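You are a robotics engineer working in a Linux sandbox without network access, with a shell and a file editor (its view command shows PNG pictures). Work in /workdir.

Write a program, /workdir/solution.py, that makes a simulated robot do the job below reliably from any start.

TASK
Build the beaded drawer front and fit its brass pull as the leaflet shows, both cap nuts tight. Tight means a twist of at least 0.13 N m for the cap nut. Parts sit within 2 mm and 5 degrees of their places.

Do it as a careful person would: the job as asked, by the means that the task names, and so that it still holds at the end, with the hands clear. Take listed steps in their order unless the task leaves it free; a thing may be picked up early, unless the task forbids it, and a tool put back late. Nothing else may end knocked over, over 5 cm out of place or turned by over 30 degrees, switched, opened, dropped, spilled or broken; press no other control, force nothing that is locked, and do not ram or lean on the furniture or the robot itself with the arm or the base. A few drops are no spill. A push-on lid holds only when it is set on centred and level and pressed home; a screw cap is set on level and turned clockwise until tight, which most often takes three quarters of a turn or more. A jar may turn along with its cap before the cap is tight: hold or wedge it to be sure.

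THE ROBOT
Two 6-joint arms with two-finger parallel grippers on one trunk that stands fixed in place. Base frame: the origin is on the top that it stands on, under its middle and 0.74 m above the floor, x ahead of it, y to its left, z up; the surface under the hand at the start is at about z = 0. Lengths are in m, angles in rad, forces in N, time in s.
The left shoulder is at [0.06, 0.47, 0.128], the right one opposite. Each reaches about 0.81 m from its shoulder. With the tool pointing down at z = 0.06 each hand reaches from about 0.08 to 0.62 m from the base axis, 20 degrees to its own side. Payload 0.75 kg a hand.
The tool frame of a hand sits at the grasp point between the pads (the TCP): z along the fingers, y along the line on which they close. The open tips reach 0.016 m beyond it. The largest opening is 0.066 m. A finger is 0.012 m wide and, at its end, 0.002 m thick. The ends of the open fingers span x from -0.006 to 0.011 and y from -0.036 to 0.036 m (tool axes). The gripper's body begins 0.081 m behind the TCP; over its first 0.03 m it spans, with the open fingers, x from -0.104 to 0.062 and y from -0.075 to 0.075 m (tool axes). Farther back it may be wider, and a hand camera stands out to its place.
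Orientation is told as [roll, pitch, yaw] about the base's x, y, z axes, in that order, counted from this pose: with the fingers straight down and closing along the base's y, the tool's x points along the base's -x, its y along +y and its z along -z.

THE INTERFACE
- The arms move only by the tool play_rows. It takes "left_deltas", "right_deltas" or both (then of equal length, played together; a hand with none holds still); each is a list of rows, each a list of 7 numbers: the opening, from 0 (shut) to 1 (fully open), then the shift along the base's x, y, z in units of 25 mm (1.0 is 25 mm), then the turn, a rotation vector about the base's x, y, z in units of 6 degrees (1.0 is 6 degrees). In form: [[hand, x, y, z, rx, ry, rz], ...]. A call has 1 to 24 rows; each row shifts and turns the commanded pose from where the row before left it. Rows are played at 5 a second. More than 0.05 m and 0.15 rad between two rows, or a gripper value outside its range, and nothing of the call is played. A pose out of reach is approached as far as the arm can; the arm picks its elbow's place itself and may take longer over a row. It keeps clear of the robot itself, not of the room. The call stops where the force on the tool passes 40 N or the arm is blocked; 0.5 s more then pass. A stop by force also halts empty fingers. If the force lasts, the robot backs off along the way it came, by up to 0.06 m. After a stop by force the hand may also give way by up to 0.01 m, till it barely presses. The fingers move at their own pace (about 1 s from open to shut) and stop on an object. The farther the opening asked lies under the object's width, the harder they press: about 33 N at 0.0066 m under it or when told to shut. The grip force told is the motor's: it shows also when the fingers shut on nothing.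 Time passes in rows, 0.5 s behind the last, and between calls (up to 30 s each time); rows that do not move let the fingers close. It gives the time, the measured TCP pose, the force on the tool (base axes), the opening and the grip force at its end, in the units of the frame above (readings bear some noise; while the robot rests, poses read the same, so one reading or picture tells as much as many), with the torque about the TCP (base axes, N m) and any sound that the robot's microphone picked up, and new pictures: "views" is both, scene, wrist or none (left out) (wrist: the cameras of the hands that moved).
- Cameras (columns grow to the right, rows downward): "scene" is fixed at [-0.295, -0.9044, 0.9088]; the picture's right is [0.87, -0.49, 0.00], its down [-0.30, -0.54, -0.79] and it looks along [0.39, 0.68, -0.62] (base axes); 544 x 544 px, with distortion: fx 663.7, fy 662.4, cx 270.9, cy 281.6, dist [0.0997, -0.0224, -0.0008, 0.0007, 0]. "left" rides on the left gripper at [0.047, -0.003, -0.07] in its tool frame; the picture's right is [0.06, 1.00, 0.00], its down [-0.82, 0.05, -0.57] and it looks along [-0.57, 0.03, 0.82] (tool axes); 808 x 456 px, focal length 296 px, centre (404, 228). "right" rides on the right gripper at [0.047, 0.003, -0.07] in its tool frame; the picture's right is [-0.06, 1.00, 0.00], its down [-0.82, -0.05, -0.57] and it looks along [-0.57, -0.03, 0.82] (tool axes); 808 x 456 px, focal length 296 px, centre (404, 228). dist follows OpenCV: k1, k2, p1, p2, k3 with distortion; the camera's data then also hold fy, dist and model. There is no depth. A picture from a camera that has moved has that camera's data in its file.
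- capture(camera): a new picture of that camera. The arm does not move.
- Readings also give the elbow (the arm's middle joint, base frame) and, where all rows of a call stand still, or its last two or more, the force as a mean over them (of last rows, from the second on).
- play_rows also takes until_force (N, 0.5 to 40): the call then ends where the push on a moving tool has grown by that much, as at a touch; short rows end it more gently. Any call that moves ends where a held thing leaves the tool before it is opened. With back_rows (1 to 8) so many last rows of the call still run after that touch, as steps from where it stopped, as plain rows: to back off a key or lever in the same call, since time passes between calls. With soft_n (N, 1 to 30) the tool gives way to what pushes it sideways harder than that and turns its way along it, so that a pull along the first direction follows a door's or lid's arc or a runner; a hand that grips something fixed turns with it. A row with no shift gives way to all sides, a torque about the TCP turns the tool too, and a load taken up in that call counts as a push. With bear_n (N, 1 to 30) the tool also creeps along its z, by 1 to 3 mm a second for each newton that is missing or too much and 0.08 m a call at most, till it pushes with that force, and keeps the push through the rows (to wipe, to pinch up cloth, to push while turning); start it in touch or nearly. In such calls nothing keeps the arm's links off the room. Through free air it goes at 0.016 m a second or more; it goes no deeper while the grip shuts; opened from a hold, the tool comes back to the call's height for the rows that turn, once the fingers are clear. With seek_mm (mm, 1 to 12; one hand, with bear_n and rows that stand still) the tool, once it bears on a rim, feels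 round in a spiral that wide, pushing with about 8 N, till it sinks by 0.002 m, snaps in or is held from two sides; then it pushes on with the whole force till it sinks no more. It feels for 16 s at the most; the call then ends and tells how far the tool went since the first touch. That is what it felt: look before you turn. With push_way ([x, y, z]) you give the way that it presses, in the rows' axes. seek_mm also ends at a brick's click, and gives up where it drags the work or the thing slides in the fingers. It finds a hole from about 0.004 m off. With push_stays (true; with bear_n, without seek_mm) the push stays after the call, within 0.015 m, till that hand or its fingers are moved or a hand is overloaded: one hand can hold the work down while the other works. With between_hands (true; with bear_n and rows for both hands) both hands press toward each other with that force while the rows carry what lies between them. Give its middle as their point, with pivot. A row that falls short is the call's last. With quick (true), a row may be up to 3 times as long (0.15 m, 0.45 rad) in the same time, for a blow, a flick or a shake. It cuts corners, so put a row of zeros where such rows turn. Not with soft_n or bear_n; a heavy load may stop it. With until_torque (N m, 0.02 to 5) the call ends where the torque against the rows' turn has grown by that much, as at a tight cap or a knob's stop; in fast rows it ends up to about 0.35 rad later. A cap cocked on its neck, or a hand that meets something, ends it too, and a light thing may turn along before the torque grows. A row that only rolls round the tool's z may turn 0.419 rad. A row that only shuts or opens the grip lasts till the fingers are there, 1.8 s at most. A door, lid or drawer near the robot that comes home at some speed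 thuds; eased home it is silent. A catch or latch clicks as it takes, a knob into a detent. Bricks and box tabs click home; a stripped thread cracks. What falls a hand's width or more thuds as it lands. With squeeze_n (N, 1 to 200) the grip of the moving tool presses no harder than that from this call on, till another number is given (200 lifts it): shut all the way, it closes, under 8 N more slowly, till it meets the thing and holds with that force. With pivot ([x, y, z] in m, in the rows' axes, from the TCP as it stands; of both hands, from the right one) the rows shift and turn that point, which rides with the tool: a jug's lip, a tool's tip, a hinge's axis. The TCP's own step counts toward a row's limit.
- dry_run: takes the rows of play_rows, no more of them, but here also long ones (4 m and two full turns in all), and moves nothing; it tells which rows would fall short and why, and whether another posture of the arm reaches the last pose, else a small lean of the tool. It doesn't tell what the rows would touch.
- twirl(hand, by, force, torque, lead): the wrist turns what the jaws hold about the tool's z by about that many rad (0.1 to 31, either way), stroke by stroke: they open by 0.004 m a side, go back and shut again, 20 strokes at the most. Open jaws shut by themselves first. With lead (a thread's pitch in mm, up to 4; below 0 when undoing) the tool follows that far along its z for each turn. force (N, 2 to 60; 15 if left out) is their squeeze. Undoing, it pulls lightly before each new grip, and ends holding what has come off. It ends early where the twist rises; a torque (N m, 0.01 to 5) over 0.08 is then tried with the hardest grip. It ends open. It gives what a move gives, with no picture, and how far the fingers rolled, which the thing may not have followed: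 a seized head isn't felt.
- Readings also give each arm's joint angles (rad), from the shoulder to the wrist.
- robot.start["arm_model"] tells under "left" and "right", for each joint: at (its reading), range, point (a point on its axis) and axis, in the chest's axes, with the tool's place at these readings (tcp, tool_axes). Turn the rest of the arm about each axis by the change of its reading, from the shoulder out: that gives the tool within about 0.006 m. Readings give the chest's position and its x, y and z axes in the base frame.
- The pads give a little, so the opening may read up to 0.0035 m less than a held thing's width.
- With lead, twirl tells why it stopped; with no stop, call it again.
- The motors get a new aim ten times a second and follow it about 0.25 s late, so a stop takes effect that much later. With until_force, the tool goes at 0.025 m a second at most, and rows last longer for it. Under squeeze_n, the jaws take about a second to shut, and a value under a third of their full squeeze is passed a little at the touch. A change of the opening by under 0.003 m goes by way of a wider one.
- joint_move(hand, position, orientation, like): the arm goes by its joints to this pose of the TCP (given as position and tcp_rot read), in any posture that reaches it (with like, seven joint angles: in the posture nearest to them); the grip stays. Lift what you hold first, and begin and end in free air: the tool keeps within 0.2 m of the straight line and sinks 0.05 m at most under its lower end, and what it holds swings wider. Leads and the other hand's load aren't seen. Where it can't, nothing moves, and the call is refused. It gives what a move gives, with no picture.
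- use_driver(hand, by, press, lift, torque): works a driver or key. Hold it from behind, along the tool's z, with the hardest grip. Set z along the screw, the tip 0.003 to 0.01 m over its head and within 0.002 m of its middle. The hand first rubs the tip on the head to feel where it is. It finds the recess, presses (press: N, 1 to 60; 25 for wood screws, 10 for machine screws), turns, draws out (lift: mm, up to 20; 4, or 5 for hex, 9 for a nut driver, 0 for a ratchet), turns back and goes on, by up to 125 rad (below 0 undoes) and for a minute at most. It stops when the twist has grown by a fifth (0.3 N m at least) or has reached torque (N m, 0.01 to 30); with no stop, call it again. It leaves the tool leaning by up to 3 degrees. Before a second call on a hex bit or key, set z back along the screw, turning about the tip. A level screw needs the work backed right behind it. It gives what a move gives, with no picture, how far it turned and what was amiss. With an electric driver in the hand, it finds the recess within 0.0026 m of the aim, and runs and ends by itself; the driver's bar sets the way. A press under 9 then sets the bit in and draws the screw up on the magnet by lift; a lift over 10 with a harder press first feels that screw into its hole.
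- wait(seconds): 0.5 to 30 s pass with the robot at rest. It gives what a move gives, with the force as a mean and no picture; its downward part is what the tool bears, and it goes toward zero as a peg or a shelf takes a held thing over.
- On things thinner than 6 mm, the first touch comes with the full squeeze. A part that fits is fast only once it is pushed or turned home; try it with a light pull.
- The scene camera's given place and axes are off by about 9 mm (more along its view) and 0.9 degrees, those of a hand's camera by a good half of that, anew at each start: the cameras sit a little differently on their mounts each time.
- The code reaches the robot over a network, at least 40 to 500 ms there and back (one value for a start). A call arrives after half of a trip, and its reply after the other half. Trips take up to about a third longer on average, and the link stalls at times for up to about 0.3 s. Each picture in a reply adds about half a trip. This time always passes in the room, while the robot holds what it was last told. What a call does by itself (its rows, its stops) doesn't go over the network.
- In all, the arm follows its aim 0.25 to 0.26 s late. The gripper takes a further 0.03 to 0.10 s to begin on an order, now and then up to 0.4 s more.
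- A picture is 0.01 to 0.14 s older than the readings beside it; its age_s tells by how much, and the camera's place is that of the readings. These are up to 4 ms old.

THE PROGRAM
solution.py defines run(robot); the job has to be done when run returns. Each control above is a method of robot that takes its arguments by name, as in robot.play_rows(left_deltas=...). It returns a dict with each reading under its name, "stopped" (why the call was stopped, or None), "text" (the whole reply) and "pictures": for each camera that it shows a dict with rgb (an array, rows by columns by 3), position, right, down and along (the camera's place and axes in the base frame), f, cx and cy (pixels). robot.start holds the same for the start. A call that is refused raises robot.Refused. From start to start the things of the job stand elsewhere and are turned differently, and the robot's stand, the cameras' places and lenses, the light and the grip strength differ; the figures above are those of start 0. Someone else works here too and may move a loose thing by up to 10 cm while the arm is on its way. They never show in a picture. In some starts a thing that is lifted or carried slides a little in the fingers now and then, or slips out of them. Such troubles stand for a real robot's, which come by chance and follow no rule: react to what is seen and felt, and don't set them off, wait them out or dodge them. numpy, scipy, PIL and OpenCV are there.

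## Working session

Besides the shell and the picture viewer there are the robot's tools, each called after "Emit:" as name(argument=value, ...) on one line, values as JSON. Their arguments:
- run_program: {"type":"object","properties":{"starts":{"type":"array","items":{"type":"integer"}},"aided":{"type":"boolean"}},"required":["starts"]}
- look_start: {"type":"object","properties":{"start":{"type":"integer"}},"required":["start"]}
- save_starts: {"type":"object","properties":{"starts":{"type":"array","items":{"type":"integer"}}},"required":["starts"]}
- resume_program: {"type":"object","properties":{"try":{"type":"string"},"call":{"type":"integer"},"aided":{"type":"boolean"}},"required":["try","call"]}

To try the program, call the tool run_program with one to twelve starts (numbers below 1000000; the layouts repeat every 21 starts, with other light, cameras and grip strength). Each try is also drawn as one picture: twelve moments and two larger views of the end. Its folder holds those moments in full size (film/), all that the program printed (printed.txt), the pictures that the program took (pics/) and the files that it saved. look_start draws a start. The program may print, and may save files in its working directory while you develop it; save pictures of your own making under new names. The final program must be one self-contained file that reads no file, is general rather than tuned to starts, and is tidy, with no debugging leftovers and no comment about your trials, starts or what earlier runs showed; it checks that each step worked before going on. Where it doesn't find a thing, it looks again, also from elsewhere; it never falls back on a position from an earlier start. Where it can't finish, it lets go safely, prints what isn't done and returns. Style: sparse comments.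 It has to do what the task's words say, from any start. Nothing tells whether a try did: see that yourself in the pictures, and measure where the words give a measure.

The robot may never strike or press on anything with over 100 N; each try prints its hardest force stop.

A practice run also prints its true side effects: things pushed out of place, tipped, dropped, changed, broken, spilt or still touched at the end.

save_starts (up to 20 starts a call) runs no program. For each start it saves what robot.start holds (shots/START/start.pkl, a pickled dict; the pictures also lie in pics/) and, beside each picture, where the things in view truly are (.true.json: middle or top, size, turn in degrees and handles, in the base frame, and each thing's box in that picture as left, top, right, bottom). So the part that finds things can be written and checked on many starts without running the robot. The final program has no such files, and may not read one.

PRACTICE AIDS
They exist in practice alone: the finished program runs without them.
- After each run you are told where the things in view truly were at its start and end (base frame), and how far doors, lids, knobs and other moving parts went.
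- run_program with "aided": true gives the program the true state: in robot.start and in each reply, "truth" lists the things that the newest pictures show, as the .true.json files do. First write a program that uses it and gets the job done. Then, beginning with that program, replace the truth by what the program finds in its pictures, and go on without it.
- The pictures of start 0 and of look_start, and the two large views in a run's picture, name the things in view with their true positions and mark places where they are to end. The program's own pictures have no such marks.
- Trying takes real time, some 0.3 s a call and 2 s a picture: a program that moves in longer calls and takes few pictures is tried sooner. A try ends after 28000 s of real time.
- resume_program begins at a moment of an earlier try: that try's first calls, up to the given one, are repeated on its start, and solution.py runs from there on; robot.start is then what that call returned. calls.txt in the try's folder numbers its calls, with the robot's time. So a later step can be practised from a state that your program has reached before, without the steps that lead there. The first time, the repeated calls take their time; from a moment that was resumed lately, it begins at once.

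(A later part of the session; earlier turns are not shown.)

```bash
cd /workdir; cat src/d_world*
```

```text
# ---------------------------------------------------------------- finding and following things

NEEDED = {'short frame piece': 2, 'long frame piece': 2, 'long bead': 2, 'short bead': 2,
          FOOT: 2, BAR: 1, NUT: 2}
LOOKALIKES = [FRAMES, ('long bead', 'short bead', BAR), (FOOT, NUT)]
JITTER = spread(0.1, 0.1, 0.1, 0.5, 0.5, 0.5)
TRUNK = 0.04
CELL, CORNER, CELLS = 1.5 * MM, np.array([-0.12, -0.66]), (620, 880)


def opened(mask, radius):
    """The part of a map's mask that discs of this radius cover."""
    core = cv2.distanceTransform(np.uint8(mask), cv2.DIST_L2, 3) * CELL > radius
    return cv2.distanceTransform(np.uint8(~core), cv2.DIST_L2, 3) * CELL < radius + 2 * CELL


def footprint(points):
    return cv2.convexHull(np.int32(np.round((points[:, :2] - CORNER) / CELL)))


def disc(centre, radius):
    middle = np.int32((centre - CORNER) / CELL).tolist()
    return cv2.circle(np.zeros(CELLS[::-1], np.uint8), middle, int(radius / CELL), 1, -1)


class Plan:
    """A picture laid onto a map of the table."""

    def __init__(self, view):
        C = inv(view.pose) @ shift(*CORNER, 0.012)
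        K = np.array([[view.f, 0, view.centre[0]], [0, view.f, view.centre[1]], [0, 0, 1]])
        H = K @ np.c_[C[:3, :2] * CELL, C[:3, 3]]
        yellow, light, red = view.channels()
        rows, columns = np.indices(light.shape)
        rays = view.rays(np.c_[columns.ravel(), rows.ravel()]) @ view.pose[2, :3]
        usable = (view.hidden == 0) & (rays.reshape(rows.shape) < -0.55)
        layers = np.dstack([yellow, light, red, np.float32(usable)])
        layers = cv2.warpPerspective(layers, H, CELLS, flags=cv2.INTER_LINEAR | cv2.WARP_INVERSE_MAP)
        ahead = H[2, 0] * np.arange(CELLS[0]) + H[2, 1] * np.arange(CELLS[1])[:, None] + H[2, 2] > 0.03
        self.shown = (layers[..., 3] > 0.99) & ahead
        bright = np.percentile(light[usable][::7], 70)
        warm = usable & (light > bright - 0.7)
        warm &= yellow > np.percentile(yellow[warm][::7], 85) - 0.6
        self.yellow = layers[..., 0] - np.percentile(yellow[warm][::7], 70)
        self.light = layers[..., 1] - bright
        red = layers[..., 2] - np.median(red[warm][::7])
        self.wood = self.shown & (self.yellow > -0.58) & (self.light > -1.5) & (red > -0.4)
        self.glare = self.shown & (layers[..., 1] > -0.05)
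        self.eye, self.ground = view.pose[:3, 3], self.wood | self.glare
        self.taken = np.zeros(CELLS[::-1], np.uint8)

    def onto(self, points, height):
        """Where the lines of sight through these points meet a level."""
        return self.eye + (points - self.eye) * (self.eye[2] - height) / (self.eye[2] - points[..., 2:])

    def admit(self, things, stuff):
        """Lets a part lie on or against known things, and blots out those of its own material."""
        ground = np.uint8(self.ground)
        for thing in things:
            for solid in thing.shape.solids:
                hull = footprint(self.onto(apply(thing.pose, solid.points), 0.012))
                cv2.fillConvexPoly(ground, hull, 1)
                if solid.stuff == stuff:
                    cv2.polylines(cv2.fillConvexPoly(self.taken, hull, 1), [hull], True, 1, 2)
        self.ground = ground > 0

    def masks(self, stuff):
        if stuff == BRASS:
            return [self.yellow > level for level in np.arange(-0.45, 0.75, 0.1)]
        dark = [self.light < -d for d in (0.9, 1.4, 1.9)] + [self.yellow < -d for d in (0.5, 0.65)]
        return dark + [mask & ~opened(mask & self.shown, 0.031) for mask in dark[1::2]]

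    def patches(self, stuff):
        """Boxes round the patches of this material that lie among wood: x, y, length, width, yaw."""
        for mask in self.masks(stuff):
            mask = np.uint8(mask & self.shown & (self.taken == 0))
            for contour in cv2.findContours(mask, cv2.RETR_LIST, cv2.CHAIN_APPROX_SIMPLE)[0]:
                area = -cv2.contourArea(contour, True)
                if area * CELL ** 2 < (9 * MM) ** 2:
                    continue
                middle, (a, b), angle = cv2.minAreaRect(contour)
                corners = cv2.boxPoints((middle, (a + 6, b + 6), angle))
                around = np.linspace(corners, np.roll(corners, 1, axis=0), 8).reshape(-1, 2)
                i, j = np.clip(around, 0, np.array(CELLS) - 1).astype(int).T
                if area > 0.55 * a * b and self.ground[j, i].sum() > max(6, 0.6 * self.shown[j, i].sum()):
                    yield (*(CORNER + CELL * np.array(middle)), (max(a, b) + 1) * CELL, (min(a, b) + 1) * CELL,
                           np.radians(angle + 90 * (b > a)))

    def guesses(self, shapes, level):
        """Poses that the patches suggest, as (whole, shape, x, y, yaw); a cut patch may be either end."""
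        patches = {}
        for shape in shapes:
            stuff, (length, width, height) = shape.solids[0].stuff, shape.size
            if stuff not in patches:
                patches[stuff] = list(self.patches(stuff))
            length, width = max(length, width), min(length, width)
            for x, y, a, b, yaw in patches[stuff]:
                middle = np.array([x, y, 0.012])
                middle = self.onto(middle, level(shape, *self.onto(middle, 0.03)[:2])[0] + height / 2)
                a, b = np.array([a, b]) * (self.eye[2] - middle[2]) / (self.eye[2] - 0.012)
                if 0.7 * width - 2 * MM < b < 1.15 * width + height and a < 1.08 * length + height:
                    whole = a > 0.88 * length - 3 * MM
                    ends = [0] if whole else [length - a, a - length] if a > max(0.45 * length, 0.045) else []
                    for end in ends:
                        yield whole, shape, *(middle[:2] + end / 2 * np.array([np.cos(yaw), np.sin(yaw)])), yaw

    def best_match(self, shape, region):
        """Where the map is most like a shape's dark top with wood all round it: score, x, y and yaw."""
        matches, region = [], np.ascontiguousarray(region[::4, ::4])
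        image = np.float32(self.wood) - (self.shown & ~self.wood & ~self.glare)
        image = cv2.resize(image, None, fx=0.25, fy=0.25, interpolation=cv2.INTER_AREA)
        for yaw in np.radians(np.arange(0, 180, 4)):
            dark = np.zeros((280, 280), np.uint8)
            for solid in shape.solids:
                if solid.stuff == DARK:
                    points = apply(flat(*CORNER + 140 * CELL, 0, yaw), solid.points)
                    cv2.fillConvexPoly(dark, footprint(points), 1)
            near = cv2.dilate(dark, np.ones((27, 27))) - dark
            pattern = np.float32(near / near.sum() - dark / dark.sum())
            pattern = 16 * cv2.resize(pattern, None, fx=0.25, fy=0.25, interpolation=cv2.INTER_AREA)
            _, score, _, at = cv2.minMaxLoc(cv2.filter2D(image, -1, pattern, borderType=cv2.BORDER_CONSTANT), region)
            matches.append((score, *(CORNER + 4 * CELL * np.array(at)), yaw))
        return max(matches)


def overlap(*placed):
    """The share of the smaller of two placed shapes that lies over or under the larger."""
    (small, T), (large, U) = sorted(placed, key=lambda pair: np.prod(pair[0].size[:2]))
    grid = np.array(list(itertools.product(np.linspace(-0.5, 0.5, 25), np.linspace(-0.5, 0.5, 5), [0.5]))) * small.size
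    grid = apply(T, grid)[:, :2] - apply(U, large.size * (0, 0, 0.5))[:2]
    return np.all(abs(grid @ turn(2, yaw_of(U))[:2, :2]) < large.size[:2] / 2, axis=1).mean()


def postures(kind):
    return [SHAPES[kind]] + [shape for shape in TOPPLED if shape.kind == kind]


def tumbled(shape):
    """Doubt about the pose of a part that has fallen and may lean on something."""
    length, width, _ = shape.size
    return spread(4, 4, 6, min(250, 8 / width), min(120, 9 / length), np.clip(8 / length, 60, 300))


class World:
    def __init__(self):
        self.belief = Belief()
        self.things = []
        self.front, self.needed, self.fitted = None, dict(NEEDED), []
        self.clear = np.zeros(CELLS[::-1], np.uint8)
        self.heights, self.bad_spots, self.misses = np.zeros(CELLS[::-1]), [], []

    def add(self, shape, T, covariance, parent=None):
        thing = Thing(self.belief, shape, T, covariance, parent)
        self.things.append(thing)
        return thing

    def tie(self, thing, view):
        """A thing that was placed on the table by a view shares that view's error along the table."""
        view.arm.take(view.reply)
        shared = adjoint(inv(thing.pose)) @ view.arm.camera.frame()[1] * np.array([1, 1, 0, 0, 0, 1])[:, None]
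        self.belief.rewrite(thing.index, np.eye(len(self.belief.P))[thing.index] + shared)
        view.arm.take(view.arm.reply)

    def remove(self, thing):
        self.things.remove(thing)
        self.belief.forget(thing)

    def merge(self, part, local):
        self.front.shape = self.front.shape.joined(part.shape, local)
        self.needed[part.kind] -= 1
        self.fitted.append((part.shape, local))
        self.remove(part)

    def unmerge(self, number):
        shape, _ = self.fitted.pop(number)
        self.needed[shape.kind] += 1
        self.front.shape = SHAPES[FRONT]
        for other in self.fitted:
            self.front.shape = self.front.shape.joined(*other)

    def open_view(self, arm):
        """The arm's newest picture, with the camera's mount calibrated on the fingers."""
        view, fingers = View(arm.reply['pictures'][arm.side]), finger_shape(arm.width)
        T, H = self.belief.relative(arm, arm.camera)
        S = H @ self.belief.P @ H.T + 4 * JITTER
        view.held = [(t.shape, T @ t.local) for t in self.things if t.parent is arm]
        fit = view.best_fit(fingers, T, S, view.held, 16 if S[0, 0] > (2 * MM) ** 2 else 1)
        if fit.support > 0.6 and fit.seen > 30:
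            self.belief.update(H, 4 * JITTER, fit.information, fit.evidence)
        view.hide_fingers(fingers, inv(arm.camera.local))
        view.arm, view.reply, view.pose = arm, arm.reply, arm.camera.pose
        return view

    def scene(self, view, without=None):
        back = inv(view.pose)
        hands = [t.parent for t in self.things if isinstance(t.parent, Linkage) and t.parent is not view.arm]
        return ([(t.shape, back @ t.pose) for t in self.things if t is not without]
                + [(finger_shape(hand.width), back @ hand.pose) for hand in hands])

    def follow(self, view, thing, tries=1, starts=()):
        """Fits a thing where it is expected, and learns from the fit if the picture bears it out."""
        T, H = self.belief.relative(thing, view.arm.camera)
        if not view.covers(thing.shape, T):
            return Fit(np.zeros(6))
        S = H @ self.belief.P @ H.T + JITTER
        fit = view.best_fit(thing.shape, T, S, self.scene(view, thing), tries, starts)
        if fit.good:
            self.belief.update(H, JITTER, fit.information, fit.evidence)
            view.pose = view.arm.camera.pose
        return fit

    def sighting(self, view):
        """The drawer front in a view whose camera may be far from where it is read: score and pose in the view."""
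        shape, region = SHAPES[FRONT], np.ones(CELLS[::-1], np.uint8)
        if self.front:
            shape, region = self.front.shape, disc(self.front.pose[:2, 3], 0.16)
        likeness, x, y, yaw = Plan(view).best_match(shape, region)
        if likeness > (0.4 if self.front else 0.9):
            T = inv(view.pose) @ flat(x, y, 0, yaw)
            fit = view.best_fit(shape, T, spread(8, 8, 12, 40, 40, 40), view.held, 6)
            if fit.seen > 80 and fit.support > 0.7:
                return fit.seen * fit.strength ** 4, T @ expand(fit.step)
        return 0, None

    def register(self, view, T):
        """Ties the drawer front to where a view shows it."""
        T = view.pose @ T
        if self.front is None:
            self.front = self.add(SHAPES[FRONT], flat(*T[:2, 3], 0, yaw_of(T)), spread(40, 40, 0.2, 1, 1, 800))
        change = inv(self.front.pose) @ T
        if change[0, 0] < 0:
            change = change @ turn(2, np.pi)
        return self.follow(view, self.front, 1, [offset(change)]).good

    def calibrate(self, views):
        """Ties one arm's views to the drawer front, beginning with the one that shows it best."""
        arm, sightings = views[0].arm, [self.sighting(view) for view in views]
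        order = sorted(range(len(views)), key=lambda k: -sightings[k][0])
        found = sightings[order[0]][0] > 0
        for k in order if found else ():
            view, T = views[k], sightings[k][1]
            arm.take(view.reply)
            view.pose = arm.camera.pose
            if k == order[0]:
                found = self.register(view, T)
            else:
                self.follow(view, self.front, 3)
        arm.take(arm.reply)
        return found

    def on_front(self, x, y):
        return np.all(abs(apply(inv(self.front.pose), (x, y, 0))[:2]) < self.front.shape.size[:2] / 2)

    def level(self, shape, x, y):
        """Likely height of a loose thing's bottom there, and the doubt about it in mm."""
        if self.on_front(x, y):
            return 0.027, 5
        return 0.011 if shape is SHAPES[BAR] else 0.004, 3

    def rate(self, views, shape, T, P, tries):
        """Fits a guess in the views that show it best; gives its mean strength, its pose and their covariance."""
        noise, fits = spread(1.5, 1.5, 1.5, 3, 3, 3), []
        cover = [view.covers(shape, inv(view.pose) @ T) for view in views]
        for k in np.argsort(cover)[::-1][:4]:
            if cover[k] < 0.4 * max(cover) or not cover[k]:
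                break
            tries = 1 if any(f.good for f in fits) else tries
            fit = views[k].best_fit(shape, inv(views[k].pose) @ T, P + noise, self.scene(views[k]), tries)
            if fit.good:
                gain = P @ np.linalg.inv(P + noise)
                after = np.linalg.inv(np.linalg.inv(P + noise) + fit.information)
                T, P = T @ expand(gain @ fit.step), P - gain @ (P + noise - after) @ gain.T
            if fit.seen > 10:
                fits.append(fit)
                if not any(f.good for f in fits) and len(fits) > 1:
                    break
        if not any(f.good for f in fits):
            return 0.0, T, P
        strength = np.average([f.strength for f in fits], weights=[f.seen for f in fits])
        for end in (-0.5, 0.5) if shape.kind in FRAMES else ():
            steps = [view.step_at(inv(view.pose) @ T, end * shape.size[0]) for view in views]
            steps = [step for step in steps if step is not None]
            strength -= 0.25 * (np.median(steps) < 0.6) if steps else 0.12
        return strength, T, P

    def loose(self, kind):
        return [thing for thing in self.things if thing.kind == kind]

    def missing(self):
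        return [kind for kind, count in self.needed.items() if len(self.loose(kind)) < count]

    def occupied(self, shape, T, fallen=False):
        """Whether a known thing is there; a part that has fallen may lie on others."""
        middle = apply(inv(self.front.pose) @ T, shape.size * (0, 0, 0.5))
        if any(solid.distance(middle) < 0 for solid in self.front.shape.solids if solid.stuff == BRASS):
            return True
        return any(overlap((shape, T), (t.shape, t.pose)) > 0.3 * fallen for t in self.things
                   if t.parent is None and not (fallen and t.shape.solids[0].stuff != shape.solids[0].stuff))

    def offers(self, views, guesses, fallen=False):
        for _, shape, x, y, yaw in distinct(guesses):
            z, doubt = self.level(shape, x, y)
            T = flat(x, y, z, yaw)
            if np.hypot(x, abs(y) - 0.47) < 0.74 and x < 0.7 and not self.occupied(shape, T, fallen):
                P = tumbled(shape) if fallen else spread(3, 3, doubt, 1, 1, 400 if shape.size[0] < 0.03 else 30)
                yield *self.rate(views, shape, T, P, 5 if fallen or shape.kind == FOOT else 2), shape

    def accept(self, views, shape, T, P):
        thing = self.add(shape, T, 2 * P + spread(3, 3, 2, 1, 1, 50))
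        self.tie(thing, max(views, key=lambda view: view.covers(shape, inv(view.pose) @ T)))
        return thing

    def discover(self, views):
        """Adds the missing parts that stand in these views, and maps the bare wood."""
        for view in views:
            view.arm.take(view.reply)
            view.pose = view.arm.camera.pose
        for arm in {view.arm for view in views}:
            arm.take(arm.reply)
        guesses = []
        for view in views:
            plan = Plan(view)
            guesses += plan.guesses([SHAPES[kind] for kind in self.missing()], self.level)
            self.clear |= opened(plan.wood, 0.012) & plan.wood
        known, offers = len(self.things), []
        for whole in (True, False):
            wanted = [guess for guess in guesses if guess[0] == whole and guess[1].kind in self.missing()]
            for thing in self.things[known:]:
                self.remove(thing)
            offers += self.offers(views, wanted)
            for strength, T, P, shape in sorted(offers, key=lambda o: (0.45 - o[0]) * max(o[3].size[0], 0.025)):
                enough = strength > (0.6 if 'bead' in shape.kind else 0.52)
                if enough and shape.kind in self.missing() and not self.occupied(shape, T):
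                    self.accept(views, shape, T, P)
        for thing in self.things:
            hull = footprint(apply(thing.pose, thing.shape.corners))
            cv2.polylines(cv2.fillConvexPoly(self.clear, hull, 1), [hull], True, 1, 14)
        self.heights = np.minimum(0.27, 1.8 * CELL * cv2.distanceTransform(1 - self.clear, cv2.DIST_L2, 3))
        self.heights[disc(np.zeros(2), TRUNK) > 0] = 0.5

    def misses_near(self, T):
        """How often a hand has come up empty there."""
        return sum(norm(T[:2, 3] - miss[:2, 3]) < 0.015 for miss in self.misses)

    def leads(self, views, kind, near=None):
        """Poses, the likeliest first, at which a part may have come down in any posture."""
        shapes, guesses, leads = postures(kind)[:2], [], []
        for view in views:
            plan = Plan(view)
            plan.admit([t for t in self.things if t.parent is None], shapes[0].solids[0].stuff)
            guesses += plan.guesses(shapes, self.level)

        def away(point):
            return 0 if near is None else norm(point - near[:2, 3])

        def merit(offer):
            return offer[0] - away(offer[1][:2, 3]) - 0.1 * self.misses_near(offer[1])

        if near is not None:
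            guesses += [(True, shape, *near[:2, 3], yaw_of(near)) for shape in shapes]
        offers = self.offers(views, [g for g in guesses if away(g[2:4]) < 0.2], True)
        for strength, T, _, shape in sorted(offers, key=merit, reverse=True):
            T = T @ shift(z=shape.size[2] / 2)
            if strength > 0.5 and all(norm(T[:2, 3] - U[:2, 3]) > 0.015 for U in leads):
                leads.append(T)
        return leads

    def rival(self, views, shape, T, P):
        """How well a frame piece of the other length fits where this one seems to lie."""
        others = [SHAPES[kind] for kind in FRAMES if kind != shape.kind and shape.kind in FRAMES]
        return max((self.rate(views, other, T @ shift(x=end * (other.size - shape.size)[0] / 2), 4 * P, 1)[0]
                    for other in others for end in (-1, 0, 1)), default=0)

    def examine(self, views, kind, middle):
        """Tries all ways in which a part may lie about this middle, and adds it if one is borne out."""
        middle, trials, results = flat(*middle[:3, 3], yaw_of(middle)), [], []
        for shape in postures(kind):
            if 'bead' in kind:
                ways = turn(0, np.radians([0, 45] if shape in postures(kind)[:2] else []))
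            else:
                ways = turn(2, np.arange(0, 2 * np.pi / len(shape.turns), np.pi / 4) if kind in (FOOT, NUT) else [0])
            trials += [(shape, middle @ way @ shift(z=-shape.size[2] / 2)) for way in ways]
        for shape, T in trials:
            _, T, P = self.rate(views, shape, T, tumbled(shape), 4)
            strength, T, P = self.rate(views, shape, T, 4 * P, 1)
            holes = sum(view.hollowness(shape, inv(view.pose) @ T) for view in views) if kind in (FOOT, NUT) else 0
            results.append((strength + 0.03 * holes, shape, T, P))
        strength, shape, T, P = max(results, key=lambda result: result[0])
        if 'bead' in kind and T[2, 2] < np.sqrt(0.5):
            # it is rolled so far that its other pair of sides is the one to grip
            middle, shape = T @ shift(z=shape.size[2] / 2), postures(kind)[shape is SHAPES[kind]]
            ways = middle @ turn(0, np.radians([-90, 90])) @ shift(z=-shape.size[2] / 2)
            T = ways[ways[:, 2, 2].argmax()]
        note('  examine', kind, postures(kind).index(shape), '%.2f' % strength, T[:3, 3] * 1e3, 'lean %.0f' % np.degrees(np.arccos(T[2, 2])))
        if strength > max(0.66, self.rival(views, shape, T, P)) and not self.occupied(shape, T, True):
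            part = self.accept(views, shape, T, P + spread(0, 0, 0, 60, 0, 0))
            part.may_be_inverted = 'bead' in kind
            return part


def distinct(guesses):
    kept = []
    for guess in guesses:
        _, shape, x, y, yaw = guess
        period = 2 * np.pi / len(shape.turns)
        if not any(g[1] is shape and np.hypot(g[2] - x, g[3] - y) < 7 * MM and abs(wrap(g[4] - yaw, period)) < 0.8
                   for g in kept):
            kept.append(guess)
    return kept
```

```bash
cd /workdir; cat src/c_view*; cat src/b_belief*
```

```text
# ---------------------------------------------------------------- fitting outlines to a picture

LINEAR = ((np.arange(256) / 255) ** 2.2).astype(np.float32)
NOISE = np.random.default_rng(0).standard_normal((600, 6))
NOISE[0] = 0
# bands of a bead's section that are flat at its base and curved at its top: the way they face,
# their points in mm from the middle, and the least change of lightness across them if curved
BEAD_BANDS = [((0, 0, 1), [(0, y, 10.8) for y in (-2.2, -1, 0, 1, 2.2)], 0.3),
              ((0, 1, 0), [(0, 4.3, z) for z in (5, 6.5, 7.5, 8.5)], 0.12),
              ((0, -1, 0), [(0, -4.3, z) for z in (5, 6.5, 7.5, 8.5)], 0.12)]


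def expected_contrast(inside, outside):
    """Weights for the steps in yellowness and in lightness across an edge: with their signs, then without."""
    if STEEL in (inside, outside) and {inside, outside} <= {STEEL, DARK}:
        return 0, 0, 2.5, 2.0
    if inside == BRASS and outside < BRASS:
        return -1.0, 0, 2.3, 1.0
    step = YELLOWNESS[outside] - YELLOWNESS[inside]
    yellow, light = 3.3 * np.sign(step) * (abs(step) > 0.2), 0.8 * ((inside >= DARK) - (outside >= DARK))
    return yellow, light, 0, 0 if light else 0.7 if yellow else 2.5


CONTRAST = np.array([[expected_contrast(i, o) for o in range(8)] for i in range(8)])


class Fit:
    """seen: edge points in view; support: the share of them that the picture bears out."""

    def __init__(self, step, information=None, evidence=None, seen=0.0, support=0.0, strength=0.0):
        self.step, self.information, self.evidence = step, information, evidence
        self.seen, self.support, self.strength = seen, support, strength
        self.good = seen >= 15 and support > 0.55


class View:
    """One picture of a hand camera. Poses here are in the camera's frame."""

    def __init__(self, picture):
        self.f = picture['f']
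        self.centre = np.array([picture['cx'], picture['cy']]) - 0.5
        self.rgb = np.ascontiguousarray(picture['rgb'], np.uint8)
        self.features = np.dstack(self.channels()[:2])
        self.hide([])

    def channels(self):
        """Yellowness, lightness and redness."""
        red, green, blue = cv2.split(np.log(cv2.GaussianBlur(cv2.LUT(self.rgb, LINEAR), (0, 0), 0.7) + 0.006))
        return green - blue, green, red - green

    def lightness(self, pixels):
        return self.sample(self.features, pixels)[..., 1]

    def hide(self, polygons):
        self.hidden = np.ones(self.rgb.shape[:2], np.uint8)
        self.hidden[1:-1, 1:-1] = 0
        for polygon in polygons:
            cv2.fillConvexPoly(self.hidden, cv2.convexHull(np.int32(np.round(polygon))), 1)
        self.buried = cv2.erode(self.hidden, np.ones((25, 25), np.uint8))
        self.hidden = cv2.dilate(self.hidden, np.ones((3, 3), np.uint8))

    def hide_fingers(self, shape, T):
        rows, columns = self.hidden.shape
        parts = [self.project(apply(T, s.points)) for s in shape.solids]
        skirts = []
        for wedge, knuckle in zip(parts[:2], parts[2:]):
            border = 0 if knuckle[:, 0].mean() < self.centre[0] else columns
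            skirts.append(np.vstack([knuckle, wedge[4:], [(border, 0.78 * rows), (border, rows)]]))
        self.hide(parts + skirts)

    def project(self, points):
        return points[..., :2] / np.maximum(points[..., 2:], 0.005) * self.f + self.centre

    def rays(self, pixels):
        return np.c_[(pixels - self.centre) / self.f, np.ones(len(pixels))]

    def sample(self, image, pixels, outside=0):
        return cv2.remap(image, np.float32(pixels), None, cv2.INTER_LINEAR,
                         borderMode=cv2.BORDER_CONSTANT, borderValue=outside)

    def cast(self, scene, pixels):
        rays = self.rays(pixels)
        depth, stuff = np.full(len(rays), np.inf), np.full(len(rays), GROUND)
        for shape, T in scene:
            eye, local = inv(T)[:3, 3], rays @ T[:3, :3]
            for solid in shape.solids:
                t = solid.hit(eye, local)
                stuff[t < depth] = solid.stuff
                depth = np.minimum(depth, t)
        return depth, stuff

    def segments(self, shape, T):
        """Silhouettes, creases and rims: their ends, a point on the inner side, their material,
        whether they are silhouettes, and how far the eye is off the plane of a side that they border."""
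        eye, found = inv(T)[:3, 3], []
        for solid in shape.solids:
            off = solid.planes @ np.r_[eye, 1]
            facing = (off > 0)[solid.edges[:, 2:]].sum(1)
            side = np.where((off > 0) & (abs(solid.planes[:, 2]) < 0.5), off, np.inf)[solid.edges[:, 2:]].min(1)
            pick = np.flatnonzero((facing == 1) | (facing == 2) & solid.sharp & (solid.stuff < FINGER))
            ends = solid.points[solid.edges[pick, :2]]
            found.append((ends[:, 0], ends[:, 1], np.tile(solid.centre, (len(pick), 1)),
                          np.full(len(pick), solid.stuff), facing[pick] == 1, side[pick]))
        for ring in shape.rings:
            found.append((ring[:-1], ring[1:], np.tile(ring[1:].mean(0), (16, 1)),
                          np.full(16, shape.solids[0].stuff), np.zeros(16, bool), np.full(16, np.inf)))
        return [np.concatenate(column) for column in zip(*found)]

    def edge_points(self, shape, T, scene):
        """Points on the visible edges, with the contrast that each should show."""
        a, b, inner, stuff, outer, side = self.segments(shape, T)
        A, B = apply(T, a), apply(T, b)
        length = norm(A - B, axis=1) * self.f / np.maximum(0.09, (A[:, 2] + B[:, 2]) / 2)
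        along = np.cumsum(length)
        marks = np.arange(0.5, along[-1], 2.0)
        line = np.searchsorted(along, marks)
        points = b[line] + (a - b)[line] * ((along[line] - marks) / length[line])[:, None]
        P = apply(T, points)
        pixels = self.project(P)
        shown = (P[:, 2] > 0.03) & np.all(abs(pixels - self.centre) < self.centre + 20, axis=1)
        if shown.any():
            shown[shown] = self.sample(self.buried, pixels[None, shown])[0] == 0
        long = (norm(a - b, axis=1) > 0.04)[line]
        keep = np.concatenate([group[::1 + len(group) // 220]
                               for group in (np.flatnonzero(shown & long), np.flatnonzero(shown & ~long))])
        points, P, pixels, line = points[keep], P[keep], pixels[keep], line[keep]
        normal = np.cross(A, B)
        normal = (normal * -np.sign((normal * apply(T, inner)).sum(1, keepdims=True)))[line, :2]
        normal /= norm(normal, axis=1, keepdims=True) + 1e-12
        offsets = np.concatenate([pixels, pixels + 2.5 * normal, pixels - 2.5 * normal])
        depth, seen = (v.reshape(3, -1) for v in self.cast([(shape, T), *scene], offsets))
        inside, outside = stuff[line], seen[1]
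        contrast = CONTRAST[inside, outside]
        strong = outer[line] & (contrast[:, :2] != 0).any(1)
        # seen at a slant, the side of a dark piece mirrors the wood: the colour changes at its top, not at its foot
        mirror = (inside == DARK) & (side[line] < 0.4 * norm(P, axis=1)) & (outside != BRASS)
        top, foot = mirror & ~outer[line], mirror & strong
        contrast[top], strong[top] = (3.3, 0, 0, 0.7), True
        ok = (depth[0] > P[:, 2] - 1.2 * MM) & (seen[2] == inside) & ~foot
        ok &= (inside != KNUCKLE) & (outside < FINGER) & (strong | (inside != FINGER))
        return points[ok], normal[ok], contrast[ok], line[ok], strong[ok]

    def motion(self, points, normal, T):
        P = apply(T, points)
        g = self.f / P[:, 2:] * np.c_[normal, -(normal * P[:, :2]).sum(1) / P[:, 2]] @ T[:3, :3]
        return self.project(P), np.c_[g, np.cross(points, g)]

    def profiles(self, pixels, normal, contrast, reach):
        """Edge strength at each half pixel from -reach to reach along the normals."""
        t = np.arange(-2 * reach - 3, 2 * reach + 4) / 2
        grid = pixels[:, None] + normal[:, None] * t[:, None]
        values, hidden = self.sample(self.features, grid), self.sample(self.hidden, grid, 1) > 0
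        step = values[:, 6:] - values[:, :-6]
        strength = (step * contrast[:, None, :2] + abs(step) * contrast[:, None, 2:]).sum(2)
        hidden = hidden[:, 6:] | hidden[:, :-6]
        return np.where(hidden, 0, strength), hidden

    def locate(self, pixels, normal, at):
        """Refines edge positions on the linear colours, where blur is even on both sides."""
        t, linear = np.arange(-4, 5) / 2, cv2.LUT(self.rgb, LINEAR)
        for _ in range(2):
            colour = self.sample(linear, pixels[:, None] + normal[:, None] * (at[:, None] + t)[..., None])
            low, high = colour[:, 0], colour[:, -1]
            weight = (high - low) / (high + low + 0.01) ** 2
            rise = ((colour - low[:, None]) * weight[:, None]).sum(2)
            share = np.clip(rise / (rise[:, -1:] + 1e-9), 0, 1)
            at = at + np.clip(2.25 - share.sum(1) / 2, -1, 1)
        return at

    def looks(self, pixels, normal):
        """How sharp each edge is, unlike grain or shade, and how much yellower its inner side is."""
        across = self.sample(self.features, pixels[:, None] + normal[:, None] * np.arange(-8, 6)[:, None])
        bend = abs(across[:, 6:] - 2 * across[:, 4:-2] + across[:, 2:-4]) @ (1, 4)
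        inner = across[:, :8] - across[:, 10:13].mean(1, keepdims=True)
        gain = (inner[..., 0] + 0.3 * np.maximum(inner[..., 1], 0)).max(1)
        return np.tanh(bend[:, 1:].max(1)), np.tanh(5 * np.maximum(gain, 0))

    def roundness(self, shape, T):
        """Positive if the shading says that a bead's round side is where this pose has it."""
        T = T @ shape.upright
        eye, total = inv(T)[:3, 3], 0.0
        along = np.linspace(-0.46, 0.46, 50)[:, None, None] * (shape.size[0], 0, 0)
        for end, (normal, section, least) in itertools.product((1, -1), BEAD_BANDS):
            points = along + (np.array(section) * (0, 1, end) + (0, 0, 11)) * MM
            sight, pixels = eye - points[:, 0], self.project(apply(T, points))
            facing = sight * (0, 1, end) @ normal > 0.55 * norm(sight, axis=1)
            shown = facing & ~self.sample(self.hidden, pixels, 1).any(1)
            total += end * np.tanh(np.ptp(self.lightness(pixels), axis=1)[shown] / least - 1).sum()
        return total

    def hollowness(self, shape, T):
        """How clearly the picture shows each hole that faces the camera, from -1 to 1, summed."""
        total, shifts = 0.0, np.array(list(itertools.product(np.arange(-2, 2.1, 0.5), repeat=2)))
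        for ring in shape.rings:
            ring = apply(T, ring[1:])
            middle = ring.mean(0)
            outward = middle - apply(T, shape.solids[0].centre)
            facing = -outward @ middle / norm(outward) / norm(middle)
            if facing > 0.25 and not self.sample(self.hidden, self.project(ring)[None], 1).any():
                inner, outer = (self.lightness(shifts[:, None] + self.project(middle + f * (ring - middle)))
                                for f in (0.7, 1.3))
                total += facing * np.tanh(np.median(outer - inner, axis=1).max() / 0.15 - 1)
        return total

    def step_at(self, T, x):
        """How much lighter it is beyond this end of a frame piece than on it, if the view shows that."""
        P = apply(T, [[(x + np.sign(x) * beyond * MM, y * MM, z * MM) for y in (-12, -6, 6, 12)]
                      for beyond, z in ((-9, 14), (9, 0), (14, 0))])
        pixels = self.project(P)
        if P[..., 2].min() > 0.03 and norm(P[0, 0]) < 0.42 and not self.sample(self.hidden, pixels, 1).any():
            light = np.median(self.lightness(pixels), axis=1)
            return light[1:].max() - light[0]

    def search(self, edges, T, step, S, scale):
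        """Best of many poses drawn from the prior, in ever smaller clouds."""
        points, normal, contrast, _, strong = edges
        pixels, J = self.motion(points, normal, T @ expand(step))
        root, stiffness = np.linalg.cholesky(S), np.linalg.inv(S)
        sway = np.sqrt(np.mean(np.square(J @ root).sum(1))) * scale
        reach = int(np.clip(3.5 * sway + 2, 4, 60))
        strength, hidden = self.profiles(pixels, normal, contrast, reach)
        votes = np.float32(np.where(hidden, 0.2, np.tanh(strength)))
        weight = np.where(strong, 1, 0.5) * min(1, 80 / len(points))
        move = np.zeros(6)
        while True:
            span = 2 * int(sway / 2) + 1
            soft = cv2.blur(cv2.dilate(votes, np.ones((1, span), np.uint8)), (span, 1))
            tries = move + 1.2 * scale * NOISE @ root.T
            at = np.clip(np.rint(2 * (tries @ J.T + reach)).astype(int), 0, 4 * reach)
            total = step + tries
            score = soft[np.arange(len(points)), at] @ weight - 0.5 * (total @ stiffness * total).sum(1)
            move = tries[score.argmax()]
            sway, scale = sway / 2, scale / 2
            if sway < 0.6:
                return step + move

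    def covers(self, shape, T):
        """How well a pose is shown: the share of it in view, over its distance."""
        P = apply(T, np.linspace(shape.corners, shape.corners[::-1], 7).reshape(-1, 3))
        shown = (self.sample(self.hidden, self.project(P)[None], 1)[0] == 0) & (P[:, 2] > 0.03)
        return shown.mean() / norm(T[:3, 3]) if norm(T[:3, 3]) < 0.6 else 0.0

    def best_fit(self, shape, T, S, scene, tries, starts=()):
        starts = [*starts, *NOISE[:tries] @ np.linalg.cholesky(S).T]
        return max((self.fit(shape, T, S, scene, start) for start in starts),
                   key=lambda fit: fit.strength * min(fit.seen, 40))

    def fit(self, shape, T, S, scene, step):
        """Most likely correction of the pose T, whose error has the covariance S."""
        stiffness = np.linalg.inv(S)
        for scale in (1.0, 0.4, None):
            edges = self.edge_points(shape, T @ expand(step), scene)
            if len(edges[0]) < 10:
                return Fit(step)
            if scale:
                step = self.search(edges, T, step, S, scale)
        points, normal, contrast, line, strong = edges
        rows, rounded = np.arange(len(points)), 'bead' in shape.kind
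        for tolerance in (2.0, 1.2, 0.8):
            pixels, J = self.motion(points, normal, T @ expand(step))
            strength, hidden = self.profiles(pixels, normal, contrast, 4)
            t = np.arange(-8, 9) / 2
            peak = (strength / (1 + (t / (2 * tolerance)) ** 2)).argmax(1)
            visible = ~hidden[:, 5:12].any(1)
            found = visible & (strength[rows, peak] > 0.35)
            miss = self.locate(pixels, normal, t[peak])
            # the last unknown is how far blur and glare make the outline swell
            J = np.c_[J, strong]
            prior = np.zeros((7, 7))
            prior[:6, :6], prior[6, 6] = stiffness, 1 / (1.5 if rounded else 0.3) ** 2
            variance = (0.5 ** 2 + np.bincount(line, found)[line] * 0.25 ** 2) * np.where(strong, 1, 3)
            change = np.zeros(7)
            for _ in range(3):
                weight = found / variance / (1 + ((miss - J @ change) / tolerance) ** 2) ** 2
                information = J.T @ (J * weight[:, None])
                change = np.linalg.solve(information + prior, J.T @ (weight * miss) - prior @ np.r_[step, 0])
            step = step + change[:6]
        swell = information[6, 6] + prior[6, 6]
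        information = information[:6, :6] - np.outer(information[:6, 6], information[6, :6]) / swell
        crisp, golden = self.looks(pixels + normal * (J @ change)[:, None], normal)
        agree = found & (abs(miss - J @ change) < 1.5) & ((crisp > 0.45) | ~strong)
        count = visible * np.where(strong, 1, 0.3)
        share = count / max(count.sum(), 1)
        merit = agree * np.tanh(strength[rows, peak])
        if shape.solids[0].stuff == BRASS:
            snug = 0.6 + 0.4 * agree if rounded else 0.3 + 0.7 * found * np.exp(-((miss - J @ change) / 1.0) ** 2)
            merit = np.where(strong, crisp * golden * snug, merit)
        return Fit(step, information, (information + stiffness) @ step, count.sum(), share @ agree, share @ merit)


# ---------------------------------------------------------------- what is known

class Belief:
    """Joint covariance of the errors of all arms and things."""

    def __init__(self):
        self.P = np.zeros((240, 240))
        self.free = list(range(len(self.P) // 6))
        self.nodes = []

    def enrol(self, node, covariance):
        blocks = [self.free.pop(0) for _ in range(len(covariance) // 6)]
        node.index = np.concatenate([6 * b + np.arange(6) for b in blocks])
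        self.nodes.append(node)
        self.loosen(node.index, covariance)

    def forget(self, node):
        self.P[node.index] = self.P[:, node.index] = 0
        self.free += list(node.index[::6] // 6)
        self.nodes.remove(node)

    def loosen(self, index, covariance):
        self.P[np.ix_(index, index)] += covariance

    def rewrite(self, index, rows):
        self.P[index] = rows @ self.P
        self.P[:, index] = self.P @ rows.T

    def relative(self, node, base=None):
        """Pose of a node seen from another, and how its error, in its own axes, follows the state."""
        T, A = node.frame()
        B, C = base.frame() if base else (np.eye(4), 0)
        return inv(B) @ T, adjoint(inv(T)) @ (A - C)

    def update(self, H, noise, information, evidence):
        """Takes in a measurement of H @ error + noise, given in information form."""
        S = H @ self.P @ H.T + noise
        gain = self.P @ H.T @ np.linalg.inv(S)
        after = np.linalg.inv(np.linalg.inv(S) + information)
        self.P -= gain @ (S - after) @ gain.T
        self.P = (self.P + self.P.T) / 2
        change = gain @ after @ evidence
        for node in self.nodes:
            node.correct(change[node.index])

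    def observe(self, H, miss, sigma):
        information = np.diag(1 / np.square(sigma))
        self.update(H, 1e-10 * np.eye(len(H)), information, information @ miss)


class Thing:
    """A rigid thing that lies in the room or rides on a parent."""

    def __init__(self, belief, shape, local, covariance, parent=None):
        self.belief, self.shape, self.local, self.parent = belief, shape, local, parent
        self.kind, self.may_be_inverted = shape and shape.kind, False
        belief.enrol(self, covariance)

    @property
    def pose(self):
        return self.parent.pose @ self.local if self.parent else self.local

    def frame(self):
        B, A = self.parent.frame() if self.parent else (np.eye(4), np.zeros((6, len(self.belief.P))))
        T = B @ self.local
        A[:, self.index] += adjoint(T)
        return T, A

    def correct(self, change):
        self.local = self.local @ expand(change)

    def loosen(self, *sigma):
        self.belief.loosen(self.index, spread(*sigma))

    def relabel(self, symmetry):
        self.belief.rewrite(self.index, adjoint(inv(symmetry)) @ np.eye(len(self.belief.P))[self.index])
        self.local = self.local @ symmetry

    def attach(self, parent):
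        self.local, H = self.belief.relative(self, parent)
        self.belief.rewrite(self.index, H)
        self.parent = parent


class Linkage:
    """An arm's kinematics, with the offsets and the sag that its readings leave out."""

    AXES = (2, 1, 1, 2, 1, 2)
    LOW = np.array([-3.0, -1.55, 0.27, -1.5, 0.35, -2.98])
    HIGH = np.array([3.0, 1.38, 2.8, 1.5, 2.15, 2.98])
    WOBBLE = spread(0.8, 0.8, 0.8, 2.5, 2.5, 3)

    def __init__(self, belief, side, start):
        self.belief, self.side = belief, side
        model = start['arm_model'][side]
        joints = np.array([p for p, a in zip(model['point'], model['axis']) if norm(a) > 0.5])
        self.shoulder = joints[1] + start['chest position']
        self.links = norm(np.diff([joints[1], joints[2], joints[4], model['tcp']], axis=0), axis=1)
        self.error = np.zeros(18)
        covariance = np.diag(np.r_[[0.025] * 6, 0, 0.02, 0.02, 0, 0.02, 0, [0] * 6] ** 2)
        covariance[12:, 12:] = self.WOBBLE
        belief.enrol(self, covariance)
        self.q = self.solve(self.reading(start))
        self.width = start[side + '_grip_width']
        mount = inv(self.reading(start)) @ camera_pose(start['pictures'][side])
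        self.camera = Thing(belief, None, mount, spread(6, 6, 6, 10, 10, 10), self)

    def reading(self, reply):
        R = Rotation.from_euler('xyz', reply[self.side + '_tcp_rot']).as_matrix()
        return pose(R, reply[self.side + '_position']) @ DOWN

    def take(self, reply):
        q = self.solve(self.reading(reply))
        keep = np.exp(-norm(q - self.q) / 1.5)
        wobble = self.index[12:]
        self.belief.rewrite(wobble, keep * np.eye(len(self.belief.P))[wobble])
        self.belief.loosen(wobble, (1 - keep ** 2) * self.WOBBLE)
        self.error[12:] *= keep
        self.q, self.width = q, reply[self.side + '_grip_width']

    def chain(self, q):
        """Tool pose at these joint angles, and each joint's twist about the origin."""
        T, points, axes = shift(*self.shoulder), [], []
        for axis, angle, link in zip(self.AXES, q, (0, *self.links[:2], 0, 0, self.links[2])):
            points.append(T[:3, 3])
            axes.append(T[:3, axis])
            T = T @ turn(axis, angle) @ shift(z=link)
        return T, np.hstack([np.cross(points, axes), axes]).T

    def solve(self, T):
        """Joint angles for a tool pose, or for a stack of them."""
        upper, fore, hand = self.links
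        x, y, z = np.moveaxis(T[..., :3, 3] - hand * T[..., :3, 2] - self.shoulder, -1, 0)
        bend = (x * x + y * y + z * z - upper ** 2 - fore ** 2) / (2 * upper * fore)
        elbow = np.arccos(np.clip(bend, -1, 1))
        lift = np.arctan2(np.hypot(x, y), z) - np.arctan2(fore * np.sin(elbow), upper + fore * np.cos(elbow))
        waist = np.arctan2(y, x)
        W = np.swapaxes(turn(2, waist) @ turn(1, lift + elbow), -1, -2) @ T
        return np.stack([waist, lift, elbow, np.arctan2(W[..., 1, 2], W[..., 0, 2]),
                         np.arccos(np.clip(W[..., 2, 2], -1, 1)), np.arctan2(W[..., 2, 1], -W[..., 2, 0])], -1)

    def levers(self, q):
        T, twists = self.chain(q)
        return twists[2] + twists[3] * T[1, 3] - twists[4] * T[0, 3]

    def slack(self, q):
        return self.error[:6] + self.error[6:12] * self.levers(q)

    def true_pose(self, q):
        return self.chain(q + self.slack(q))[0] @ expand(self.error[12:])

    def joints_for(self, T):
        q = self.solve(T @ inv(expand(self.error[12:])))
        return q - self.slack(q)

    def leeway(self, T):
        """How far the joint nearest to its limit is from it."""
        q = self.solve(T) - self.slack(self.q)
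        return np.minimum(q - self.LOW, self.HIGH - q).min(-1)

    @property
    def pose(self):
        return self.true_pose(self.q)

    def frame(self):
        T, twists = self.chain(self.q + self.slack(self.q))
        T = T @ expand(self.error[12:])
        A = np.zeros((6, len(self.belief.P)))
        A[:, self.index] = np.hstack([twists, twists * self.levers(self.q), adjoint(T)])
        return T, A

    def correct(self, change):
        self.error += change


def camera_pose(picture):
    u, _, v = np.linalg.svd(np.array([picture['right'], picture['down'], picture['along']]).T)
    return pose(u @ v, picture['position'])
```

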